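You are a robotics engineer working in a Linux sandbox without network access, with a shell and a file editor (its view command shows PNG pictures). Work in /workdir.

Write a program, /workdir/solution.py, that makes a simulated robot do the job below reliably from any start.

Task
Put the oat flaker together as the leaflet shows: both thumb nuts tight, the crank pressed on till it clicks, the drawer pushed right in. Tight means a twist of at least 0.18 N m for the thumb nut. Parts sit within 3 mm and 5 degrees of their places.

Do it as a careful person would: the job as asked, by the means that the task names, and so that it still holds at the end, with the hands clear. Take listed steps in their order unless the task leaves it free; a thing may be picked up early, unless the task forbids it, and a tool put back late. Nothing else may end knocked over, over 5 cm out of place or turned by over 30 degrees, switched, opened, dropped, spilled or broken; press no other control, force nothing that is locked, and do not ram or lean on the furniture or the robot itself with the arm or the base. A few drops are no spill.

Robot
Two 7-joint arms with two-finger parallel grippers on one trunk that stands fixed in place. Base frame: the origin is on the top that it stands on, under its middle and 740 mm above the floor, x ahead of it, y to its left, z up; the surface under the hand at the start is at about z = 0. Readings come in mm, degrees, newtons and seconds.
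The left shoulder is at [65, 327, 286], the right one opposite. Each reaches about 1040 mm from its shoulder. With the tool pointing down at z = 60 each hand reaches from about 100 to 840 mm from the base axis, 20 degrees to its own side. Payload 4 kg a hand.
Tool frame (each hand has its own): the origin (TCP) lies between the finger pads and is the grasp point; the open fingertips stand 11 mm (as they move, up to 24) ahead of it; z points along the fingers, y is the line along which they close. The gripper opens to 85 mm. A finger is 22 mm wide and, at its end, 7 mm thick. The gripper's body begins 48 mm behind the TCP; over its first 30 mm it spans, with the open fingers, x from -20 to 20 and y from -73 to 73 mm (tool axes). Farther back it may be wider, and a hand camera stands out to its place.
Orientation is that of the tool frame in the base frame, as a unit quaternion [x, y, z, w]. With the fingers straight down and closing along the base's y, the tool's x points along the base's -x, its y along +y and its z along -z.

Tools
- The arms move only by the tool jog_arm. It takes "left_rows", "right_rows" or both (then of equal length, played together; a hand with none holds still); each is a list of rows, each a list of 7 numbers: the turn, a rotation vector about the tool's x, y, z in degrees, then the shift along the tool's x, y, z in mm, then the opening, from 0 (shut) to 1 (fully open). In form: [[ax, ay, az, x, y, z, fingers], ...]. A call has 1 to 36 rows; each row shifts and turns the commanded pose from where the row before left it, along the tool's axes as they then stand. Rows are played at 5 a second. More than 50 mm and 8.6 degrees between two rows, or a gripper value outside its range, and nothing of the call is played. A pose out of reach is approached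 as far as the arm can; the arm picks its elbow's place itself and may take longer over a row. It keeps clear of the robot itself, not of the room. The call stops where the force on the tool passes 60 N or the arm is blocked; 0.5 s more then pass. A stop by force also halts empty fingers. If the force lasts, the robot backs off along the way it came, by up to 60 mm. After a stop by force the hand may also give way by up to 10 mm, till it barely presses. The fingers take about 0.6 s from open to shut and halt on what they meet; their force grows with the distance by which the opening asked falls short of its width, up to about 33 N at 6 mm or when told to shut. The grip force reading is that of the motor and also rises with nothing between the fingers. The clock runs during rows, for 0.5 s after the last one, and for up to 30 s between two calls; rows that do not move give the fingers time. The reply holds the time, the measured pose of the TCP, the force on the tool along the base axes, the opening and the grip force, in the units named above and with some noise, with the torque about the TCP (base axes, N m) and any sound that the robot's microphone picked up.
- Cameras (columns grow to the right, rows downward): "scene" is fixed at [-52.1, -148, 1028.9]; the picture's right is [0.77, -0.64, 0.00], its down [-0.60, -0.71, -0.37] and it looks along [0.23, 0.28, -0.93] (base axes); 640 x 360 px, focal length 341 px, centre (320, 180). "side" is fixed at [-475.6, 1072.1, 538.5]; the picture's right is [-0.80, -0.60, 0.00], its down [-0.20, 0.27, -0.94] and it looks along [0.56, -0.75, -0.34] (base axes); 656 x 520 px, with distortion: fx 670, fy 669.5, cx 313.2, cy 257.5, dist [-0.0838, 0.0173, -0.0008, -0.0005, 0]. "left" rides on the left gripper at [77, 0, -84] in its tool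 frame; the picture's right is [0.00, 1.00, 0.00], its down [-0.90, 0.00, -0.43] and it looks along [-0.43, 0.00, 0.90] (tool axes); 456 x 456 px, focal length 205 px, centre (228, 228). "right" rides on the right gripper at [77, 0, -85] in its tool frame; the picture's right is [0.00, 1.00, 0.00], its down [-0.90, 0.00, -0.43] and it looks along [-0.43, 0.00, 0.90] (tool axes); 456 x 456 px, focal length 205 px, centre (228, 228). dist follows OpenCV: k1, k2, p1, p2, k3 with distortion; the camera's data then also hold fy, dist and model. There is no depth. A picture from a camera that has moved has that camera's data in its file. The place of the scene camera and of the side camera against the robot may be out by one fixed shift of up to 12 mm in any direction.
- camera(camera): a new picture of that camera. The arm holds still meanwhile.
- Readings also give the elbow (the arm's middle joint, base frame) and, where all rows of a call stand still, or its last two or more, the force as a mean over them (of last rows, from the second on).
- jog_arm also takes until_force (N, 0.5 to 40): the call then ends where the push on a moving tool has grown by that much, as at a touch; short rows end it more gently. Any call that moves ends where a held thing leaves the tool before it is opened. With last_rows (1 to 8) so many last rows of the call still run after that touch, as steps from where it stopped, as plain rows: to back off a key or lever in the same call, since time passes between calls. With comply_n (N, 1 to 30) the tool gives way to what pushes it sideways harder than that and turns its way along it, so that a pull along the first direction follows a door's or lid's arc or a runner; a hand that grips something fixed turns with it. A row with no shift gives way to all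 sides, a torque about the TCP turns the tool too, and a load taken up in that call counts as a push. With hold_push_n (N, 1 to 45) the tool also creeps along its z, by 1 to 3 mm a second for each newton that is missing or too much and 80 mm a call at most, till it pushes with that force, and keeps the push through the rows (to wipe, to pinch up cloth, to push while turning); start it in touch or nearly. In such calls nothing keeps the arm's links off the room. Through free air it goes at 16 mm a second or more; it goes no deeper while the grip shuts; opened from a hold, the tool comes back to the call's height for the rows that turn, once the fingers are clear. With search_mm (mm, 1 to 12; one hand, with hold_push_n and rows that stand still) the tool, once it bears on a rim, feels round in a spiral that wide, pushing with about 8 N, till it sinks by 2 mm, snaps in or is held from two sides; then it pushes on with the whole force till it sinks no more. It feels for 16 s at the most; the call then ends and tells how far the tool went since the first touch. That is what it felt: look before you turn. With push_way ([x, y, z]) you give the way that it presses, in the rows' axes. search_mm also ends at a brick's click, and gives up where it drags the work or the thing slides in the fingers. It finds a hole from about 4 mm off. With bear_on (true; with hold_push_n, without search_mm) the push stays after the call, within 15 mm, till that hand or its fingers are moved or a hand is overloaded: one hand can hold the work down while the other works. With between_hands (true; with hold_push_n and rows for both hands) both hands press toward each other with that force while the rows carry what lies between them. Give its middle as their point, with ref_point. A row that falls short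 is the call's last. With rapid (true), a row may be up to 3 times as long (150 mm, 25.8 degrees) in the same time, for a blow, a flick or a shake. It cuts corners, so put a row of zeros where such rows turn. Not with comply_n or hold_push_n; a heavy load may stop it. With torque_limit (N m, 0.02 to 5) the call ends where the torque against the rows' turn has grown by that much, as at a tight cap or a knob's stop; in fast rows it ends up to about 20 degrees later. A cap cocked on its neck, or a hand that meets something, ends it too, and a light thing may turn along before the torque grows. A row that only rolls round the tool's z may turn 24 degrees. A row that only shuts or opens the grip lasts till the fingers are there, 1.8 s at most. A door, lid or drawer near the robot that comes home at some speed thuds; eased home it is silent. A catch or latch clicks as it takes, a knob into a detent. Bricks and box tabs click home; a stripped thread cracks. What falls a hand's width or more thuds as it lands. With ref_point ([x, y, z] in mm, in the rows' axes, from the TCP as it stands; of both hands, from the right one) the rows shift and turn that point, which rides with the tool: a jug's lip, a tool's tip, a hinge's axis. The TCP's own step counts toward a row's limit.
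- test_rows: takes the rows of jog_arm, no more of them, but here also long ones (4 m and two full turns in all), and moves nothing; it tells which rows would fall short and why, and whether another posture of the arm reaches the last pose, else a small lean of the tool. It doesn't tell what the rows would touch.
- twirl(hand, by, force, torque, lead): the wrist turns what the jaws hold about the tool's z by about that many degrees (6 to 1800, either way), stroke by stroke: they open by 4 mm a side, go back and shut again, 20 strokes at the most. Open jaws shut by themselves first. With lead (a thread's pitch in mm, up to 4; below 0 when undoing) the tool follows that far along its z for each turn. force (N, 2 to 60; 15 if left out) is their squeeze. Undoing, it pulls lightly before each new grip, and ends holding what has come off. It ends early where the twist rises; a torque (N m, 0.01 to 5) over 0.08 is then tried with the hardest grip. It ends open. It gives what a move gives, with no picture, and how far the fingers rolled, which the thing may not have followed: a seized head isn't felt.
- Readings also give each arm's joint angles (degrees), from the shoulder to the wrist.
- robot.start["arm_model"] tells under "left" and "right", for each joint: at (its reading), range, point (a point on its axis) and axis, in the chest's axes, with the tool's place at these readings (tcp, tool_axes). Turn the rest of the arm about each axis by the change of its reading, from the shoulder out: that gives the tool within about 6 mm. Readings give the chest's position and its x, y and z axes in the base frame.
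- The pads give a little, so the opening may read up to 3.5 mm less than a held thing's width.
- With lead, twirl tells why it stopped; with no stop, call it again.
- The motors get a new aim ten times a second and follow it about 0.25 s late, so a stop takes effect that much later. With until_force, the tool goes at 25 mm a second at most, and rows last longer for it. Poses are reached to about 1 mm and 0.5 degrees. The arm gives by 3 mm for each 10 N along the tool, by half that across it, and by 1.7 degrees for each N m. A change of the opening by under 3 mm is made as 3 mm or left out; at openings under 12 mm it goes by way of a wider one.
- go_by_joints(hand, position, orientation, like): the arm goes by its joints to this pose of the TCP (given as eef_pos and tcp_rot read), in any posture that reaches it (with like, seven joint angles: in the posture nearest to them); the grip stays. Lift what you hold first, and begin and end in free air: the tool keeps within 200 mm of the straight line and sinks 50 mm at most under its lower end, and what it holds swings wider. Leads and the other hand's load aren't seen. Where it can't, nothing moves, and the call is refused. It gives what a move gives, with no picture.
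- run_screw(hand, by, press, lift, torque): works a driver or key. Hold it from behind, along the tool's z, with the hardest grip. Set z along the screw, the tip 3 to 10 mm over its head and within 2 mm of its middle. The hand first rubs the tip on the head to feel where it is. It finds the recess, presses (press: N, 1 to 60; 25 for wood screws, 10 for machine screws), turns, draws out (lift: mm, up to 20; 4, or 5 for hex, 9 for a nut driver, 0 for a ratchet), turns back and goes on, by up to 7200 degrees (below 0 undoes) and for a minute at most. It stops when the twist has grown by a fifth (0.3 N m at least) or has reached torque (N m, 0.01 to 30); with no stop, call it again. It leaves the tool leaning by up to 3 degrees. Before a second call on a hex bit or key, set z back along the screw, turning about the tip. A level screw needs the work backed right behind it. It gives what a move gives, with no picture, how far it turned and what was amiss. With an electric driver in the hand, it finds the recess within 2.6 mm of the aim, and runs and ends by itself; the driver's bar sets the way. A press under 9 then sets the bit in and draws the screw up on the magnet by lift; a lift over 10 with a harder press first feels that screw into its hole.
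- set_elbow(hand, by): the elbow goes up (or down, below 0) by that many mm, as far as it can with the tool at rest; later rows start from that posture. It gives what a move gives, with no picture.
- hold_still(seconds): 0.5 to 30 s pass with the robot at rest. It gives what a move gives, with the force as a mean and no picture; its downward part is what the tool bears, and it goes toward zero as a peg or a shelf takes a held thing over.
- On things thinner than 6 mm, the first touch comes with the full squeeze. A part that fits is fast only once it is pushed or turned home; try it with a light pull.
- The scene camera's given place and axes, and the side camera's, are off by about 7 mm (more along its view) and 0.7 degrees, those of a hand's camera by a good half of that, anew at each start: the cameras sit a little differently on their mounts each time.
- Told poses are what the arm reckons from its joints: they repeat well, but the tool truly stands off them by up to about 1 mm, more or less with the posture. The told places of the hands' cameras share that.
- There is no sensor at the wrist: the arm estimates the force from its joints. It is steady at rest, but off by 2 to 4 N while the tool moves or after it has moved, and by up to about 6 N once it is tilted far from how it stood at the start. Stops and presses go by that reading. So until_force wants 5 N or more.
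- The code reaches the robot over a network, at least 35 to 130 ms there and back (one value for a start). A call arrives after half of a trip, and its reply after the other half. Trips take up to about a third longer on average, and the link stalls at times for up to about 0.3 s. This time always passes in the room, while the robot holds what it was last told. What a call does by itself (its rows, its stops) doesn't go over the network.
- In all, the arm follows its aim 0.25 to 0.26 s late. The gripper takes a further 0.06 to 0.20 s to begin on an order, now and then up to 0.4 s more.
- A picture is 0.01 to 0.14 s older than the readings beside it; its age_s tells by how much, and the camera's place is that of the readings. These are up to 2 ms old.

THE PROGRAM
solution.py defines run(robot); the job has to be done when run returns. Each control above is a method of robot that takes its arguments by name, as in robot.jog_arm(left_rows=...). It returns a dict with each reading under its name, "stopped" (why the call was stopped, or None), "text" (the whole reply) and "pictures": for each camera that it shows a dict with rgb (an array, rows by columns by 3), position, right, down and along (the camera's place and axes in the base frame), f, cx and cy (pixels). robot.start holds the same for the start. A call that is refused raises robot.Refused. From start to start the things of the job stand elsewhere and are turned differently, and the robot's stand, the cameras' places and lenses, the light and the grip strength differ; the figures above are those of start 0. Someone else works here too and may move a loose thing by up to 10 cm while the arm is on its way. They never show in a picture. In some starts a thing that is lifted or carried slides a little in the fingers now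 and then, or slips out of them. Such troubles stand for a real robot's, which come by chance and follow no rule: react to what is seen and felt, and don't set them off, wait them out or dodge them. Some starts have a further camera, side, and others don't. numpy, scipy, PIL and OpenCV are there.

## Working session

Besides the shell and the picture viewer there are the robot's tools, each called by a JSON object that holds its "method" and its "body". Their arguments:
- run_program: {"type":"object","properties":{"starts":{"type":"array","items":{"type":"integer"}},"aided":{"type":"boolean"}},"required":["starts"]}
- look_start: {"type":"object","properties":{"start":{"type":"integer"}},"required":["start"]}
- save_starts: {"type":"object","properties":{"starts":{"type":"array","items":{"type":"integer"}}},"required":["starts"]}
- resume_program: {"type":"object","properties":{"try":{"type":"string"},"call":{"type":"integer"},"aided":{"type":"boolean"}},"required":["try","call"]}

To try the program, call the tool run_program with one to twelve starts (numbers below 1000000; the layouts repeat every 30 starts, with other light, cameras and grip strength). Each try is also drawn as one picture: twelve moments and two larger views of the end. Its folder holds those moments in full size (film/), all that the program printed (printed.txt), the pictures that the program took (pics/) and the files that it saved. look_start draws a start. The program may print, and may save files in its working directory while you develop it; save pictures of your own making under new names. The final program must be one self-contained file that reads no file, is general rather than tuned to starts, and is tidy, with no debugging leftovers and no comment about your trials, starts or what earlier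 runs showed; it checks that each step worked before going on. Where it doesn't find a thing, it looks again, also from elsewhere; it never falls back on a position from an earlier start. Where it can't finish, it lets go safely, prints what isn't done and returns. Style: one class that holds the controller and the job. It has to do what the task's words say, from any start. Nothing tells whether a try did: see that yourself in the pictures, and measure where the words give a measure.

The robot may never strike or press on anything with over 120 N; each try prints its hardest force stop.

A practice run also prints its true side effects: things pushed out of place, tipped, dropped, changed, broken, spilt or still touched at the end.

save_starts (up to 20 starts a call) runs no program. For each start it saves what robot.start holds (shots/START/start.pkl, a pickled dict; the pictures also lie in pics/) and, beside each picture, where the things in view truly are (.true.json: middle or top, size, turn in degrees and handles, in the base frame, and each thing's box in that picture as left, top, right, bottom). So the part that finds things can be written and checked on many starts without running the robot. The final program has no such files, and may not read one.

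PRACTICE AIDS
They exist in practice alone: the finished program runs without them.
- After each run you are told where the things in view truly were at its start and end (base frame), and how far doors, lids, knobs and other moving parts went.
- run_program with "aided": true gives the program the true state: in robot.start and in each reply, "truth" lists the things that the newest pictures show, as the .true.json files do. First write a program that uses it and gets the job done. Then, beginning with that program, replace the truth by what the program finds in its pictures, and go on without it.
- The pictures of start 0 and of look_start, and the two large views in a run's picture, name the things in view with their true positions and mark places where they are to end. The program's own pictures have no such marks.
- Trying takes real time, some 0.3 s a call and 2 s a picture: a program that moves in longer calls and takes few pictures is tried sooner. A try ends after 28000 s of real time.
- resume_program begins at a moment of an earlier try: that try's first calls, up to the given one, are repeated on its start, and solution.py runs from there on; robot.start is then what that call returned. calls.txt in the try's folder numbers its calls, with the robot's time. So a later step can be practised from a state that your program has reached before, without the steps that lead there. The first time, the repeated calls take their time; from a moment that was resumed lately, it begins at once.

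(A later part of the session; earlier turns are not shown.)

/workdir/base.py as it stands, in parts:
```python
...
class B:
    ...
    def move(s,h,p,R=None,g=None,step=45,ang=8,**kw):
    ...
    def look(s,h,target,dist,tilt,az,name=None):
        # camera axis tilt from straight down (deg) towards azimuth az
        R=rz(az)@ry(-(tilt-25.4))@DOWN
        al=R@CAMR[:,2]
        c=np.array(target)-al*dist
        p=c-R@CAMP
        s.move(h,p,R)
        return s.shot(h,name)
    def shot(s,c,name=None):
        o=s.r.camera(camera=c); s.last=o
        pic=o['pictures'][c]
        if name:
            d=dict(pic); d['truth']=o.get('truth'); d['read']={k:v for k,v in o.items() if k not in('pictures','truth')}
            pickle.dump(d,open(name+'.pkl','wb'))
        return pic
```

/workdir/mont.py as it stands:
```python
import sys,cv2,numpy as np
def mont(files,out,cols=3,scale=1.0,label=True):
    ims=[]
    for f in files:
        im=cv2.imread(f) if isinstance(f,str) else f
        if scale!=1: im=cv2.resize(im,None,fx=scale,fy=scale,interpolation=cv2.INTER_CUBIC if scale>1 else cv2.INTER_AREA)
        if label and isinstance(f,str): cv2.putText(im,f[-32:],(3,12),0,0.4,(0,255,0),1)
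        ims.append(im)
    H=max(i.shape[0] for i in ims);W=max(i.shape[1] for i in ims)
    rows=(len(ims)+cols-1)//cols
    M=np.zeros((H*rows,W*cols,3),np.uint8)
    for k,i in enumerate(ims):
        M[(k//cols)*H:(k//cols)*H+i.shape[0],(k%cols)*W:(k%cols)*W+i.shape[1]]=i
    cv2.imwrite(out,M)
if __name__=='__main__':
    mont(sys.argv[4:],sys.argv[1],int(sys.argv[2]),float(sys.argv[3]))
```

{"method": "run_program", "body": {"starts": [3], "aided": true}}

```text
start 3: the program crashed; ended at 3 s after 3 calls; force stops 0; side effects: none; picture: runs/003_start3/film.png
truly, at the start (base frame, mm): oat flaker frame middle [300.0, 95.0, 78.0], turned -78.0 degrees; short roller middle [339.0, 383.0, 28.0], turned 0.0 degrees; long roller middle [279.0, 368.0, 28.0], turned 0.0 degrees; bearing block middle [233.0, 259.0, 23.0], turned -90.0 degrees; bearing block middle [454.0, 150.0, 15.0], turned -173.0 degrees; roller cover middle [218.0, 372.0, 21.0], turned -90.0 degrees; oat hopper middle [407.0, -40.0, 39.0], turned 121.0 degrees; oat drawer middle [269.0, -362.0, 31.0], turned -177.0 degrees; thumb nut middle [258.0, -253.0, 17.0], turned -87.0 degrees; thumb nut middle [318.0, -250.0, 17.0], turned -87.0 degrees; flaker crank middle [370.0, -360.0, 19.0], turned -92.0 degrees; oat flaker leaflet middle [587.0, 282.0, 133.0], turned -89.0 degrees; hopper board middle [322.0, -325.0, 9.0], turned -87.0 degrees; roller board middle [280.0, 338.0, 16.0], turned -90.0 degrees
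truly, at the end (base frame, mm): oat flaker frame middle [300.0, 95.0, 78.0], turned -78.0 degrees; short roller middle [339.0, 383.0, 28.0], turned 0.0 degrees; long roller middle [279.0, 368.0, 28.0], turned 0.0 degrees; bearing block middle [233.0, 259.0, 23.0], turned -90.0 degrees; bearing block middle [454.0, 150.0, 15.0], turned -173.0 degrees; roller cover middle [218.0, 372.0, 21.0], turned -90.0 degrees; oat hopper middle [407.0, -40.0, 39.0], turned 121.0 degrees; oat drawer middle [269.0, -362.0, 31.0], turned -177.0 degrees; thumb nut middle [258.0, -253.0, 17.0], turned -87.0 degrees; thumb nut middle [318.0, -250.0, 17.0], turned -87.0 degrees; flaker crank middle [370.0, -360.0, 19.0], turned -92.0 degrees; oat flaker leaflet middle [587.0, 282.0, 133.0], turned -89.0 degrees; roller board middle [280.0, 338.0, 16.0], turned -90.0 degrees; hopper board middle [322.0, -325.0, 9.0], turned -87.0 degrees
0.0, 'tilt': 0, 'foot_top_z': [8.0, 38.0]}, {'name': 'bearing block', 'centre': [454.0, 150.0, 15.0], 'size': [18.0, 68.0, 30.0], 'yaw': -173.0, 'tilt': 0, 'foot_top_z': [0.0, 30.0]}, {'name': 'roller cover', 'centre': [218.0, 372.0, 21.0], 'size': [114.0, 52.0, 6.0], 'yaw': -90.0, 'tilt': 0, 'foot_top_z': [18.0, 24.0]}, {'name': 'oat hopper', 'centre': [407.0, -40.0, 39.0], 'size': [58.0, 58.0, 78.0], 'yaw': 121.0, 'tilt': 0, 'foot_top_z': [0.0, 78.0]}, {'name': 'oat drawer', 'centre': [269.0, -362.0, 31.0], 'size': [62.0, 115.0, 46.0], 'yaw': -177.0, 'tilt': 0, 'foot_top_z': [8.0, 54.0]}, {'name': 'thumb nut', 'centre': [258.0, -253.0, 17.0], 'size': [28.0, 28.0, 17.0], 'yaw': -87.0, 'tilt': 0, 'foot_top_z': [8.0, 25.0]}, {'name': 'thumb nut', 'centre': [318.0, -250.0, 17.0], 'size': [28.0, 28.0, 17.0], 'yaw': -87.0, 'tilt': 0, 'foot_top_z': [8.0, 25.0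]}, {'name': 'flaker crank', 'centre': [370.0, -360.0, 19.0], 'size': [22.0, 82.0, 66.0], 'yaw': -92.0, 'tilt': 90, 'foot_top_z': [8.0, 30.0]}, {'name': 'oat flaker leaflet', 'centre': [587.0, 282.0, 133.0], 'size': [420.0, 193.0, 265.0], 'yaw': -89.0, 'tilt': 0, 'foot_top_z': [0.0, 265.0]}, {'name': 'hopper board', 'centre': [322.0, -325.0, 9.0], 'size': [220.0, 200.0, 17.0], 'yaw': -87.0, 'tilt': 0, 'foot_top_z': [0.0, 17.0]}, {'name': 'roller board', 'centre': [280.0, 338.0, 16.0], 'size': [220.0, 200.0, 31.0], 'yaw': -90.0, 'tilt': 0, 'foot_top_z': [0.0, 31.0]}]
move left [380. 282. 360.] err [ 0.  -0.4 -0.4] [ 0.1 -0.1 -0. ] F [-0.3, -0.9, -0.2] w 85.2 t 1.2 [-55.3, 7.8, -71.1, 93.9, 7.2, 83.3, 163.6]
move left [504.  280.6 263. ] err [0.  0.2 0.4] [-0.1  0.6  0.2] F [-0.3, -0.4, 0.8] w 85.2 t 2.6 [-38.7, 18.1, -59.9, 106.7, 29.2, 48.8, 145.2]
taken
Traceback (most recent call last):
  File "solution.py", line 64, in run
    b.look('left',c+up*v+lat*u+up*25,d,36,az,f'leaf_{j}{i}')
    ~~~~~~^^^^^^^^^^^^^^^^^^^^^^^^^^^^^^^^^^^^^^^^^^^^^^^^^^
  File "solution.py", line 40, in look
    s.move(h,p,R)
    ~~~~~~^^^^^^^
  File "solution.py", line 24, in move
    p0,R0=s.pose(h)
          ~~~~~~^^^
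  File "solution.py", line 14, in pose
    return np.array(s.last[h+'_eef_pos'],float),Rot.from_quat(s.last[h+'_tcp_rot']).as_matrix()
                    ~~~~~~^^^^^^^^^^^^^^
KeyError: 'left_eef_pos'
```

```bash
cd /workdir; ls -R runs/003_start3 | head -30; python - <<'E'
import pickle
d=pickle.load(open('runs/003_start3/leaf_all.pkl','rb'))
print({k:v for k,v in d.items() if k not in('rgb','truth')})
E
sed -i "s/o=s.r.camera(camera=c); s.last=o/o=s.r.camera(camera=c)/; s/d\['read'\]={k:v for k,v in o.items()/d['read']={k:v for k,v in s.last.items()/" base.py solution.py
```

```text
runs/003_start3:
calls.txt
film
film.png
leaf_all.pkl
pics
printed.txt
solution.py

runs/003_start3/film:
00_0s.png
01_0s.png
02_0s.png
03_0s.png
04_0s.png
05_0s.png
06_3s.png
07_3s.png
08_3s.png
09_3s.png
10_3s.png
11_3s.png

runs/003_start3/pics:
000_left.json
000_left.png
000_right.json
000_right.png
000_scene.json
000_scene.png
{'position': array([403.5, 278.9, 317.1]), 'right': array([-0.0145,  0.9999,  0.0032]), 'down': array([0.7114, 0.0081, 0.7028]), 'along': array([ 0.7027,  0.0125, -0.7114]), 'f': 205.3, 'cx': 228.0, 'cy': 228.0, 'age_s': 0.032, 'read': {'stopped': None, 'text': 'taken', 'taken': ''}}
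```

{"method": "run_program", "body": {"starts": [3], "aided": true}}

```text
start 3: the program ran to its end; ended at 22 s after 27 calls; force stops 0; side effects: none; picture: runs/004_start3/film.png
truly, at the start (base frame, mm): oat flaker frame middle [300.0, 95.0, 78.0], turned -78.0 degrees; short roller middle [339.0, 383.0, 28.0], turned 0.0 degrees; long roller middle [279.0, 368.0, 28.0], turned 0.0 degrees; bearing block middle [233.0, 259.0, 23.0], turned -90.0 degrees; bearing block middle [454.0, 150.0, 15.0], turned -173.0 degrees; roller cover middle [218.0, 372.0, 21.0], turned -90.0 degrees; oat hopper middle [407.0, -40.0, 39.0], turned 121.0 degrees; oat drawer middle [269.0, -362.0, 31.0], turned -177.0 degrees; thumb nut middle [258.0, -253.0, 17.0], turned -87.0 degrees; thumb nut middle [318.0, -250.0, 17.0], turned -87.0 degrees; flaker crank middle [370.0, -360.0, 19.0], turned -92.0 degrees; oat flaker leaflet middle [587.0, 282.0, 133.0], turned -89.0 degrees; hopper board middle [322.0, -325.0, 9.0], turned -87.0 degrees; roller board middle [280.0, 338.0, 16.0], turned -90.0 degrees
truly, at the end (base frame, mm): oat flaker frame middle [300.0, 95.0, 78.0], turned -78.0 degrees; short roller middle [339.0, 383.0, 28.0], turned 0.0 degrees; long roller middle [279.0, 368.0, 28.0], turned 0.0 degrees; bearing block middle [233.0, 259.0, 23.0], turned -90.0 degrees; bearing block middle [454.0, 150.0, 15.0], turned -173.0 degrees; roller cover middle [218.0, 372.0, 21.0], turned -90.0 degrees; oat hopper middle [407.0, -40.0, 39.0], turned 121.0 degrees; oat drawer middle [269.0, -362.0, 31.0], turned -177.0 degrees; thumb nut middle [258.0, -253.0, 17.0], turned -87.0 degrees; thumb nut middle [318.0, -250.0, 17.0],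 turned -87.0 degrees; flaker crank middle [370.0, -360.0, 19.0], turned -92.0 degrees; oat flaker leaflet middle [587.0, 282.0, 133.0], turned -89.0 degrees; roller board middle [280.0, 338.0, 16.0], turned -90.0 degrees; hopper board middle [322.0, -325.0, 9.0], turned -87.0 degrees
k: 2.6
left_eef_pos: [504.2, 280.3, 262.6]
left_tcp_rot: [-0.008, 0.986, 0.003, 0.166]
left_force: [-0.8, -0.2, 0.8]
left_ft_torque: [0.15, 0.03, 0.19]
left_grip_width: 85.2
left_grasp_force: 0.0
left_joint angles: [-38.6, 18.1, -59.8, 107.0, 29.4, 48.4, 144.9]
left_elbow: [153.1, 415.0, 688.2]
right_eef_pos: [493.6, -226.5, 316.4]
right_tcp_rot: [0.0, 1.0, 0.0, 0.0]
right_force: [0.1, -0.2, -0.1]
right_ft_torque: [0.05, 0.0, 0.0]
right_grip_width: 85.2
right_grasp_force: 0.0
right_joint angles: [-18.0, 26.2, -49.5, 80.4, 19.8, 82.3, 148.9]
right_elbow: [229.9, -392.9, 666.0]
left joints allow a turn about the tool's z of: [60.0, -340.0]
chest position: [-0.1, 0.1, 285.7]
chest axes: [[1.0, 0.0, 0.0], [0.0, 1.0, 0.0], [0.0, 0.0, 1.0]]
move left [631.6 432.8 286.5] err [0.3 1.  0.7] [ 0.4 -0.3  0. ] F [0.8, -2.0, 0.4] w 85.2 t 4.2 [-37.7, 40.1, -53.5, 68.3, 33.1, 75.0, 168.0]
move left [633.3 332.8 286.5] err [-0.4 -1.  -0.2] [-0.5  0.  -0.2] F [0.6, -0.7, -1.9] w 85.2 t 5.4 [-26.0, 38.3, -51.5, 70.4, 33.9, 74.7, 156.1]
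move left [635.1 232.8 286.5] err [ 0.4  0.3 -0.6] [-0.3  0.2 -0.1] F [0.8, -0.1, -1.6] w 85.2 t 6.7 [-13.4, 39.4, -49.4, 67.5, 35.0, 76.4, 146.6]
move left [636.8 132.8 286.5] err [-1.3 -0.5  0.1] [-0.1 -0.3  0.3] F [-0.4, -1.1, -1.9] w 85.2 t 7.9 [0.1, 42.3, -47.0, 60.9, 36.7, 79.5, 138.7]
move left [578.6 431.9 213.7] err [ 0.3  0.  -1.4] [ 0.7 -0.1  0.2] F [0.3, -0.1, -1.4] w 85.2 t 9.9 [-44.6, 38.1, -53.9, 88.3, 34.5, 59.8, 163.6]
move left [580.3 331.9 213.7] err [ 0.5 -0.4 -0.3] [-0.3  0.2 -0.4] F [1.2, -0.4, 0.9] w 85.2 t 11.2 [-31.4, 36.0, -51.6, 90.0, 35.3, 59.6, 150.2]
move left [582.1 231.9 213.7] err [ 0.   0.1 -0.3] [-0.3  0.2 -0. ] F [-0.3, 0.8, 1.0] w 85.2 t 12.4 [-17.4, 36.7, -49.5, 87.5, 36.5, 61.5, 139.0]
move left [583.8 131.9 213.7] err [-0.4  1.2  0.9] [ 0.1 -0.3 -0. ] F [0.1, -0.4, 0.8] w 85.2 t 14.4 [-3.3, 39.3, -47.0, 81.5, 38.1, 64.5, 129.4]
move left [525.6 431.  141. ] err [ 0.8 -1.  -0.7] [0.5 0.2 0.2] F [1.6, -0.9, 0.0] w 85.2 t 17.1 [-47.6, 38.0, -51.5, 104.5, 40.4, 45.5, 156.7]
move left [527.4 331.  141. ] err [ 0.9 -0.5 -0.6] [-0.2  0.   0.1] F [-0.4, 0.4, -0.3] w 85.2 t 18.4 [-32.6, 35.7, -48.8, 106.6, 41.5, 44.7, 141.9]
move left [520.3 230.8 153.1] err [-0.5  0.1 -0. ] [-0.2  0.   0.1] F [0.6, -0.3, -1.2] w 85.2 t 19.6 [-18.2, 34.2, -47.9, 104.9, 40.8, 47.8, 129.6]
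move left [522.  130.8 153.1] err [0.3 1.2 0.5] [ 0.1  0.  -0.3] F [1.1, 0.5, 0.4] w 85.2 t 21.6 [-2.9, 37.5, -45.4, 97.9, 41.5, 52.2, 119.0]
```

```bash
cd /workdir; cat > pk.py <<'E'
import sys,pickle,cv2,numpy as np
from mont import mont
out,cols,scale=sys.argv[1],int(sys.argv[2]),float(sys.argv[3])
args=sys.argv[4:]
crop=None
if args[0].startswith('c='): crop=[int(x) for x in args[0][2:].split(',')]; args=args[1:]
ims=[]
for f in args:
    im=np.ascontiguousarray(pickle.load(open(f,'rb'))['rgb'][:,:,::-1]) if f.endswith('pkl') else cv2.imread(f)
    if im.shape[0]==im.shape[1]: im=im[::-1,::-1]
    if crop: im=im[crop[1]:crop[3],crop[0]:crop[2]]
    im=cv2.resize(im,None,fx=scale,fy=scale,interpolation=cv2.INTER_CUBIC if scale>=1 else cv2.INTER_AREA)
    cv2.putText(im,f.split('/')[-1][:-4],(3,12),0,0.45,(0,255,0),1)
    ims.append(im)
mont(ims,out,cols)
E
python pk.py tmp/a.png 1 2.5 runs/004_start3/leaf_all.pkl; python pk.py tmp/b.png 2 2.4 c=40,100,416,400 runs/004_start3/leaf_0{0,1,2,3}.pkl
```

```text
(no output)
```

View /workdir/tmp/a.png

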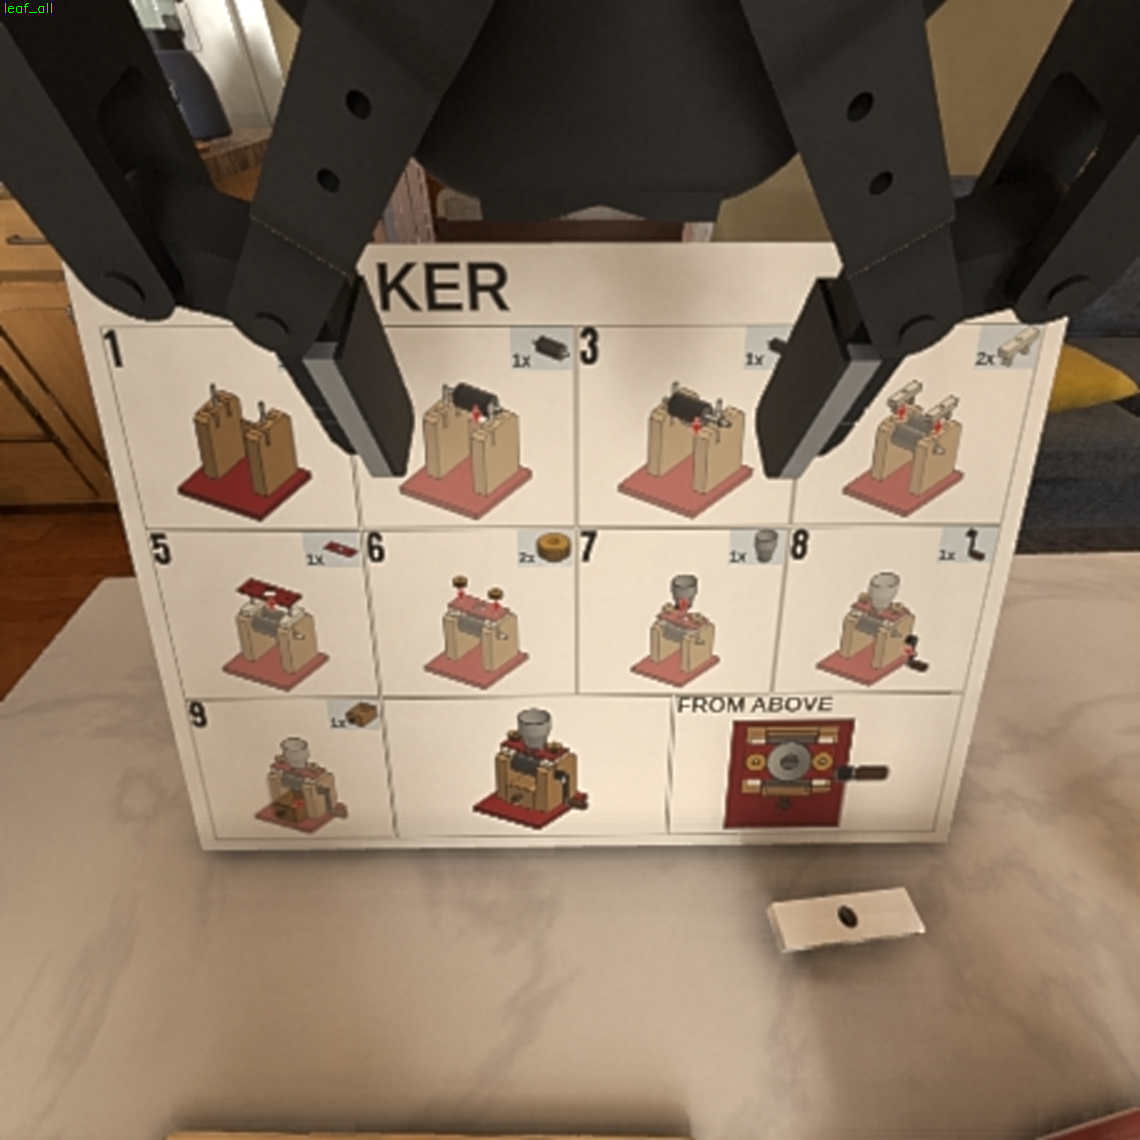

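View /workdir/tmp/b.png

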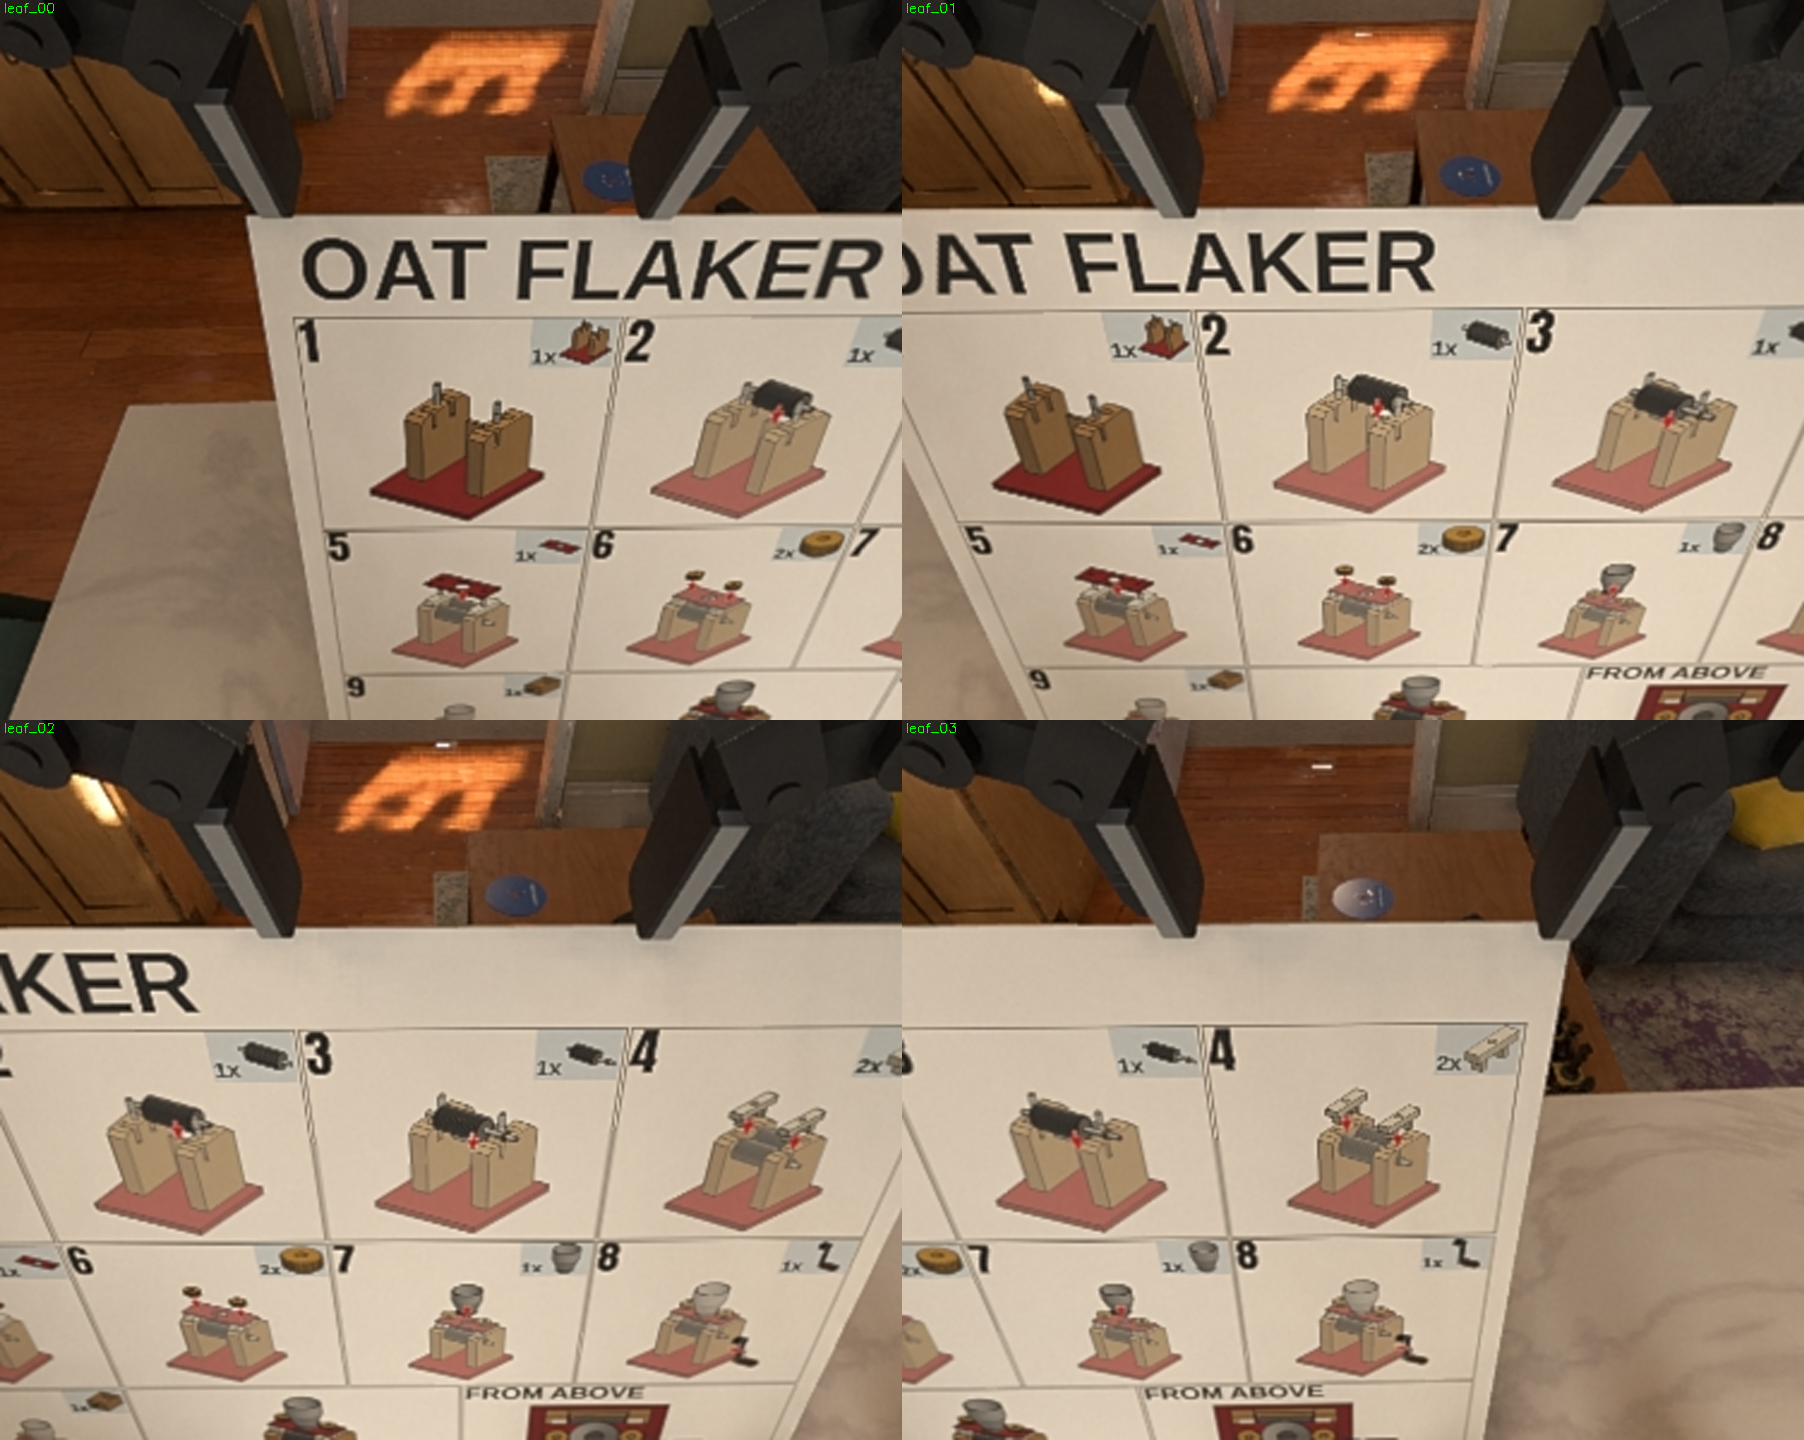

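```bash
cd /workdir; python pk.py tmp/b.png 2 3.6 c=100,170,356,370 runs/004_start3/leaf_{13,20,21,23}.pkl
python - <<'E'
import json,glob
for s in range(20,30):
    d=json.load(open(f'shots/{s}/pics/000_scene.true.json'))
    print(s,' | '.join(f"{x['name'].replace('oat ','').replace('flaker ','')} {[int(v) for v in x['centre']]} y{int(x['yaw'])} t{x['tilt']}" for x in d['things'] if any(k in x['name'] for k in ['frame','block','hopper','leaflet','board'])))
E
```

```text
20 frame [247, 284, 78] y-73 t0 | bearing block [106, 482, 15] y-171 t0 | bearing block [315, 458, 23] y32 t0 | hopper [7, -123, 39] y-157 t0 | roller board [221, 516, 16] y-85 t0 | hopper board [256, -134, 9] y-85 t0
21 frame [265, 190, 78] y-75 t0 | bearing block [202, 341, 23] y-83 t0 | bearing block [369, 526, 15] y175 t0 | hopper [242, 18, 39] y-92 t0 | leaflet [536, 376, 133] y-84 t0 | hopper board [270, -229, 9] y-86 t0 | roller board [240, 424, 16] y-83 t0
22 frame [260, 81, 78] y-72 t0 | bearing block [215, 230, 23] y-89 t0 | bearing block [374, 222, 19] y-94 t12 | hopper [489, -50, 39] y72 t0 | leaflet [546, 245, 133] y-86 t0 | hopper board [252, -341, 9] y-89 t0 | roller board [261, 309, 16] y-89 t0
23 frame [252, 59, 78] y-98 t0 | bearing block [207, 203, 23] y-85 t0 | bearing block [382, 39, 15] y-170 t0 | hopper [508, -162, 39] y-158 t0 | leaflet [538, 221, 133] y-87 t0 | hopper board [282, -365, 9] y-85 t0 | roller board [248, 285, 16] y-85 t0
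24 frame [368, 111, 78] y-100 t0 | bearing block [290, 259, 23] y-94 t0 | bearing block [453, 317, 15] y-177 t0 | hopper [339, -36, 39] y-17 t0 | leaflet [610, 200, 133] y-93 t0 | roller board [343, 333, 16] y-94 t0 | hopper board [273, -308, 9] y-92 t0
25 frame [305, 201, 78] y-79 t0 | bearing block [375, 452, 15] y22 t0 | bearing block [335, 347, 23] y109 t0 | hopper [242, 11, 39] y-104 t0 | leaflet [535, 284, 133] y-91 t0 | roller board [252, 413, 16] y-89 t0
26 frame [313, 161, 78] y-102 t0 | bearing block [250, 316, 23] y-87 t0 | bearing block [453, 192, 15] y168 t0 | hopper [498, -36, 39] y-14 t0 | leaflet [595, 330, 133] y-87 t0 | hopper board [338, -262, 9] y-86 t0 | roller board [293, 396, 16] y-87 t0
27 frame [228, 260, 78] y-110 t0 | bearing block [194, 95, 15] y115 t0 | bearing block [284, 406, 23] y175 t0 | hopper [272, 10, 39] y7 t0 | leaflet [478, 336, 133] y-91 t0 | roller board [196, 503, 16] y-97 t0 | hopper board [147, -150, 9] y-96 t0
28 frame [312, 65, 78] y-103 t0 | bearing block [276, 227, 23] y-95 t0 | bearing block [370, 219, 23] y-95 t0 | hopper [456, -103, 39] y104 t0 | leaflet [606, 210, 133] y-94 t0 | roller board [330, 301, 16] y-95 t0 | hopper board [291, -361, 9] y-90 t0
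29 frame [304, 133, 78] y-95 t0 | bearing block [246, 286, 23] y-90 t0 | bearing block [328, 295, 23] y110 t0 | hopper [520, -47, 39] y177 t0 | leaflet [568, 225, 133] y-91 t0 | roller board [293, 364, 16] y-90 t0 | hopper board [311, -293, 9] y-89 t0
```

View /workdir/tmp/b.png

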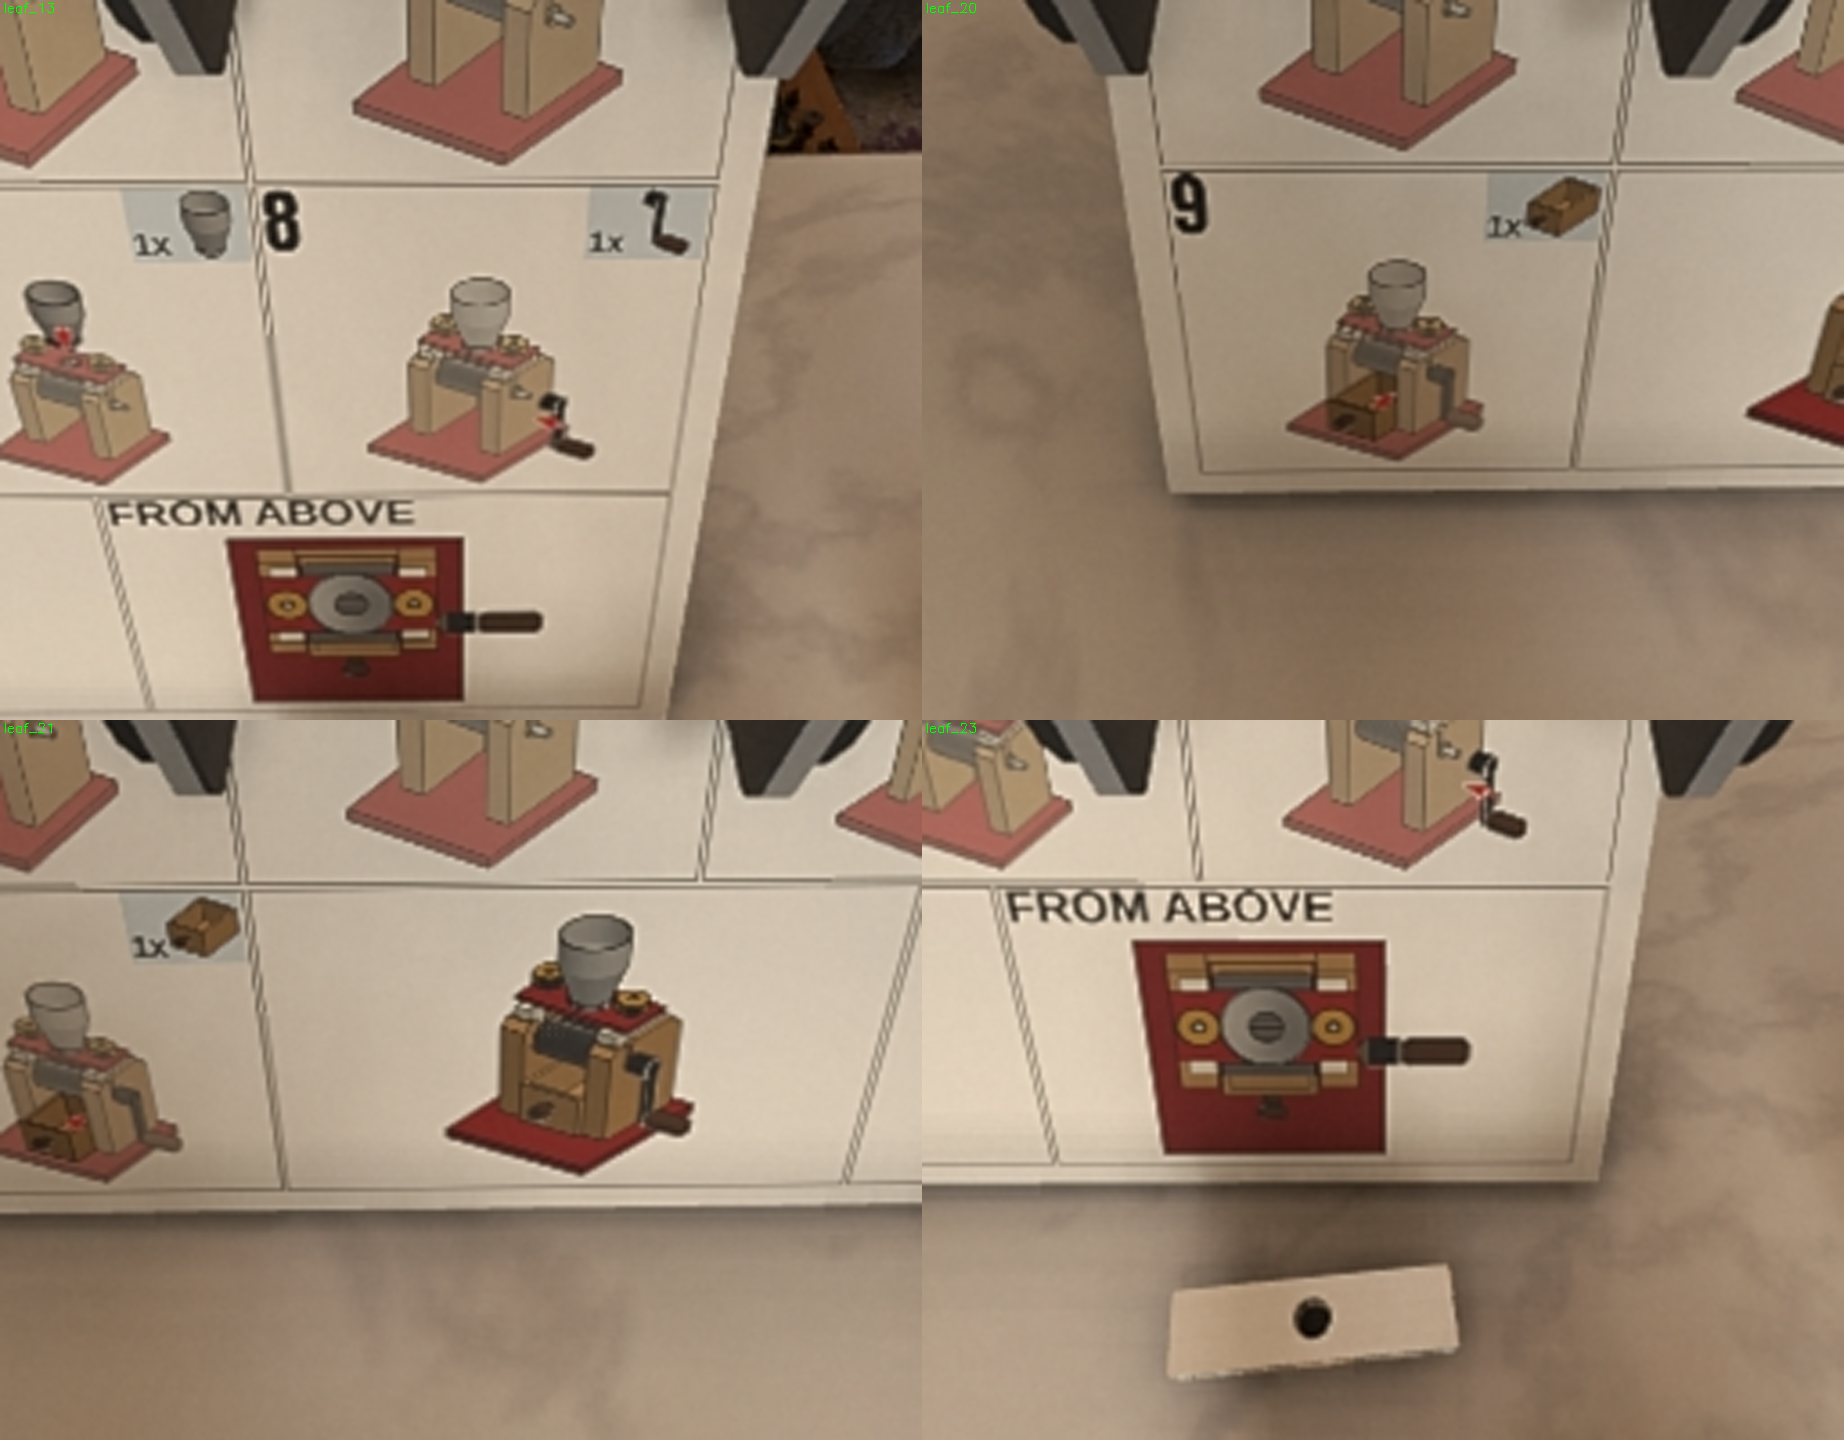

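```bash
cd /workdir; cat base.py > solution.py; cat >> solution.py <<'E'
def run(robot):
    b=B(robot)
    T={}
    for t in robot.start['truth']: T.setdefault(t['name'],[]).append(np.array(t['centre']))
    F=T['oat flaker frame'][0]+[0,0,40]
    b.move('right',[400,-330,300])
    b.move('left',[330,200,330])
    k=0
    for tilt,az,d in [(25,12,190),(0,12,190),(50,12,190),(65,12,190),(25,60,190),(50,60,190),(25,102,190),(55,102,190),(25,150,190),(25,192,190),(45,192,200),(25,240,190),(25,282,190),(55,282,190),(25,282,190),(25,190,200),(25,100,200),(25,0,250)]:
        b.look('left',F+[15,0,0],d,tilt,az,f'fr_{k:02d}');k+=1
    c=T['long roller'][0]
    b.move('left',[330,330,300])
    k=0
    for tgt,tilt,az,d in [(c+[0,-20,0],10,0,220),(c+[30,0,0],0,0,150),(c+[-50,-30,0],0,0,160),(c+[30,0,0],35,0,140),(c+[0,0,0],25,45,180),(c+[0,0,0],25,90,170),(c+[0,-10,0],45,100,170),(c+[-30,-50,0],25,180,170),(c+[-30,-50,0],55,180,170),(c+[0,0,0],55,180,170),(c+[0,0,0],25,270,170),(c+[0,0,0],55,270,170),(c+[0,0,0],25,270,200),(c+[0,0,0],25,150,200),(c+[0,0,0],25,0,250)]:
        b.look('left',tgt,d,tilt,az,f'rb_{k:02d}');k+=1
    c=T['hopper board'][0]+[0,0,10]
    cr=T['flaker crank'][0]; dr=T['oat drawer'][0]; nu=T['thumb nut'][1]
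    k=0
    for tgt,tilt,az,d in [(c,10,0,220),(cr,0,0,150),(nu,0,0,140),(nu,50,0,140),(dr,0,0,160),(cr,25,90,160),(cr,55,90,160),(cr,25,180,160),(cr,55,180,160),(dr,50,180,180),(cr,25,270,160),(cr,55,270,160),(dr,55,270,180),(c,25,270,220),(c,25,150,220),(c,25,20,220)]:
        b.look('right',tgt,d,tilt,az,f'hb_{k:02d}');k+=1
    c=T['oat hopper'][0]
    b.move('right',[400,-100,250])
    k=0
    for tgt,tilt,az,d in [(c,0,30,180),(c,30,30,180),(c,30,90,180),(c,65,90,150)]:
        b.look('right',tgt,d,tilt,az,f'ho_{k:02d}');k+=1
E
```

```text
(no output)
```

{"method": "run_program", "body": {"starts": [3], "aided": true}}

```text
start 3: the program ran to its end; ended at 116 s after 110 calls; force stops 0; side effects: none; picture: runs/005_start3/film.png
truly, at the start (base frame, mm): oat flaker frame middle [300.0, 95.0, 78.0], turned -78.0 degrees; short roller middle [339.0, 383.0, 28.0], turned 0.0 degrees; long roller middle [279.0, 368.0, 28.0], turned 0.0 degrees; bearing block middle [233.0, 259.0, 23.0], turned -90.0 degrees; bearing block middle [454.0, 150.0, 15.0], turned -173.0 degrees; roller cover middle [218.0, 372.0, 21.0], turned -90.0 degrees; oat hopper middle [407.0, -40.0, 39.0], turned 121.0 degrees; oat drawer middle [269.0, -362.0, 31.0], turned -177.0 degrees; thumb nut middle [258.0, -253.0, 17.0], turned -87.0 degrees; thumb nut middle [318.0, -250.0, 17.0], turned -87.0 degrees; flaker crank middle [370.0, -360.0, 19.0], turned -92.0 degrees; oat flaker leaflet middle [587.0, 282.0, 133.0], turned -89.0 degrees; hopper board middle [322.0, -325.0, 9.0], turned -87.0 degrees; roller board middle [280.0, 338.0, 16.0], turned -90.0 degrees
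truly, at the end (base frame, mm): oat flaker frame middle [300.0, 95.0, 78.0], turned -78.0 degrees; short roller middle [339.0, 383.0, 28.0], turned 0.0 degrees; long roller middle [279.0, 368.0, 28.0], turned 0.0 degrees; bearing block middle [233.0, 259.0, 23.0], turned -90.0 degrees; bearing block middle [454.0, 150.0, 15.0], turned -173.0 degrees; roller cover middle [218.0, 372.0, 21.0], turned -90.0 degrees; oat hopper middle [407.0, -40.0, 39.0], turned 121.0 degrees; oat drawer middle [269.0, -362.0, 31.0], turned -177.0 degrees; thumb nut middle [258.0, -253.0, 17.0], turned -87.0 degrees; thumb nut middle [318.0, -250.0, 17.0], turned -87.0 degrees; flaker crank middle [370.0, -360.0, 19.0], turned -92.0 degrees; roller board middle [280.0, 338.0, 16.0], turned -90.0 degrees; hopper board middle [322.0, -325.0, 9.0], turned -87.0 degrees; oat flaker leaflet middle [587.0, 282.0, 133.0], turned -89.0 degrees
] w 85.2 t 82.4 [-35.4, 41.8, -43.8, 117.9, 28.4, 60.5, 152.6]
move right [ 370.  -351.3   79. ] err [-5.8 -0.   0.3] [-1.6  1.6  6.8] F [-4.7, 0.2, 0.0] w 85.2 t 85.8 [-42.0, 96.0, -117.7, 127.8, 75.3, 117.4, 175.2]
move right [ 370.  -382.4   75.3] err [-6.8 30.9  3.7] [ 0.3 31.3  7.1] F [-3.5, -0.6, 0.1] w 85.2 t 86.6 [-42.4, 96.1, -117.9, 128.0, 75.2, 117.2, 175.4]
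move right [ 361.3 -360.    79. ] err [ 2.   9.6 -0.2] [-2.9 -0.2 96.3] F [-2.2, -0.5, -0.2] w 85.2 t 87.4 [-42.2, 96.1, -117.9, 128.0, 75.2, 117.2, 175.7]
move right [ 392.4 -360.    75.3] err [-30.3   9.5   3.7] [22.3 22.3 94.6] F [-2.4, 0.5, 0.2] w 85.2 t 88.2 [-42.3, 96.0, -117.9, 128.2, 75.1, 117.2, 175.5]
move right [ 301.7 -362.   101.9] err [ 59.7  12.5 -22.8] [18.  18.7 94.6] F [-1.3, 0.3, 0.8] w 85.2 t 89.1 [-42.1, 96.0, -117.9, 128.4, 75.0, 117.1, 175.6]
move right [ 370.  -368.7   79. ] err [-0.5  0.1  0.1] [-0.2 -0.1  0.3] F [-2.6, -0.6, -1.0] w 85.2 t 94.1 [-56.7, 65.0, -88.7, 127.9, 70.5, 73.7, 21.5]
move right [ 370.  -337.6   75.3] err [0.3 0.2 0. ] [-0.3 -0.2 -0.4] F [-2.0, 1.1, 0.2] w 85.2 t 95.6 [-18.3, 59.2, -69.9, 124.5, 69.9, 87.5, -4.4]
move right [ 269.  -323.2   98.8] err [-0.1 -0.4  0.3] [0.1 0.3 0.3] F [-1.2, 1.7, 0.2] w 85.2 t 97.0 [-11.7, 53.1, -76.4, 137.6, 58.9, 82.2, -21.1]
move right [ 322.  -308.4  133.3] err [ 0.7  0.5 -0.3] [ 0.1  0.2 -0.1] F [-0.6, 0.0, -0.4] w 85.2 t 98.4 [-50.5, 59.4, -101.0, 131.8, 59.8, 77.0, 9.2]
move right [ 336.4 -333.3  133.3] err [-0.3  0.3 -0.3] [-0.4  0.1  0.3] F [-1.8, -0.4, -1.0] w 85.2 t 102.3 [-55.1, 34.1, -76.6, 130.2, 45.4, 50.9, -81.6]
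move right [ 306.4 -330.7  133.3] err [ 0.  -0.7 -0.1] [ 0.1 -0.2 -0.5] F [0.2, 1.1, 1.6] w 85.2 t 106.3 [-29.5, 12.1, -33.4, 135.0, 11.7, 35.7, -172.3]
move right [ 400 -100  250] err [-0.5  0.1 -0.3] [-0.   0.1 -0.2] F [-1.1, -0.7, -2.4] w 85.2 t 109.0 [69.6, 21.4, 49.3, 98.1, -17.1, 68.9, -175.3]
move right [435.8 -23.4 109.6] err [ 1.   0.5 -0.2] [-0.3  0.2  0.5] F [-2.0, 1.2, 0.3] w 85.2 t 110.4 [54.1, 57.7, 38.9, 64.9, -29.1, 93.3, -167.8]
move right [401.4 -43.3 116.8] err [-0.2 -0.7  1.6] [-0.3 -0.4 -0.1] F [-0.7, -0.1, -0.1] w 85.2 t 111.8 [79.8, 40.6, 61.3, 109.3, -46.5, 52.8, -146.5]
move right [407.  -46.5 116.8] err [ 0.3  0.4 -1. ] [ 0.1 -0.  -0.1] F [-0.6, 1.6, -0.1] w 85.2 t 114.0 [65.4, 35.3, 42.9, 106.3, -36.5, 50.0, -93.8]
move right [407.  -62.8  86.3] err [-0.1 -0.3  1. ] [-0.1  0.3 -0.1] F [-0.7, -0.8, 1.3] w 85.2 t 115.8 [12.2, 36.6, 1.1, 124.2, -77.7, 40.2, -30.2]
```

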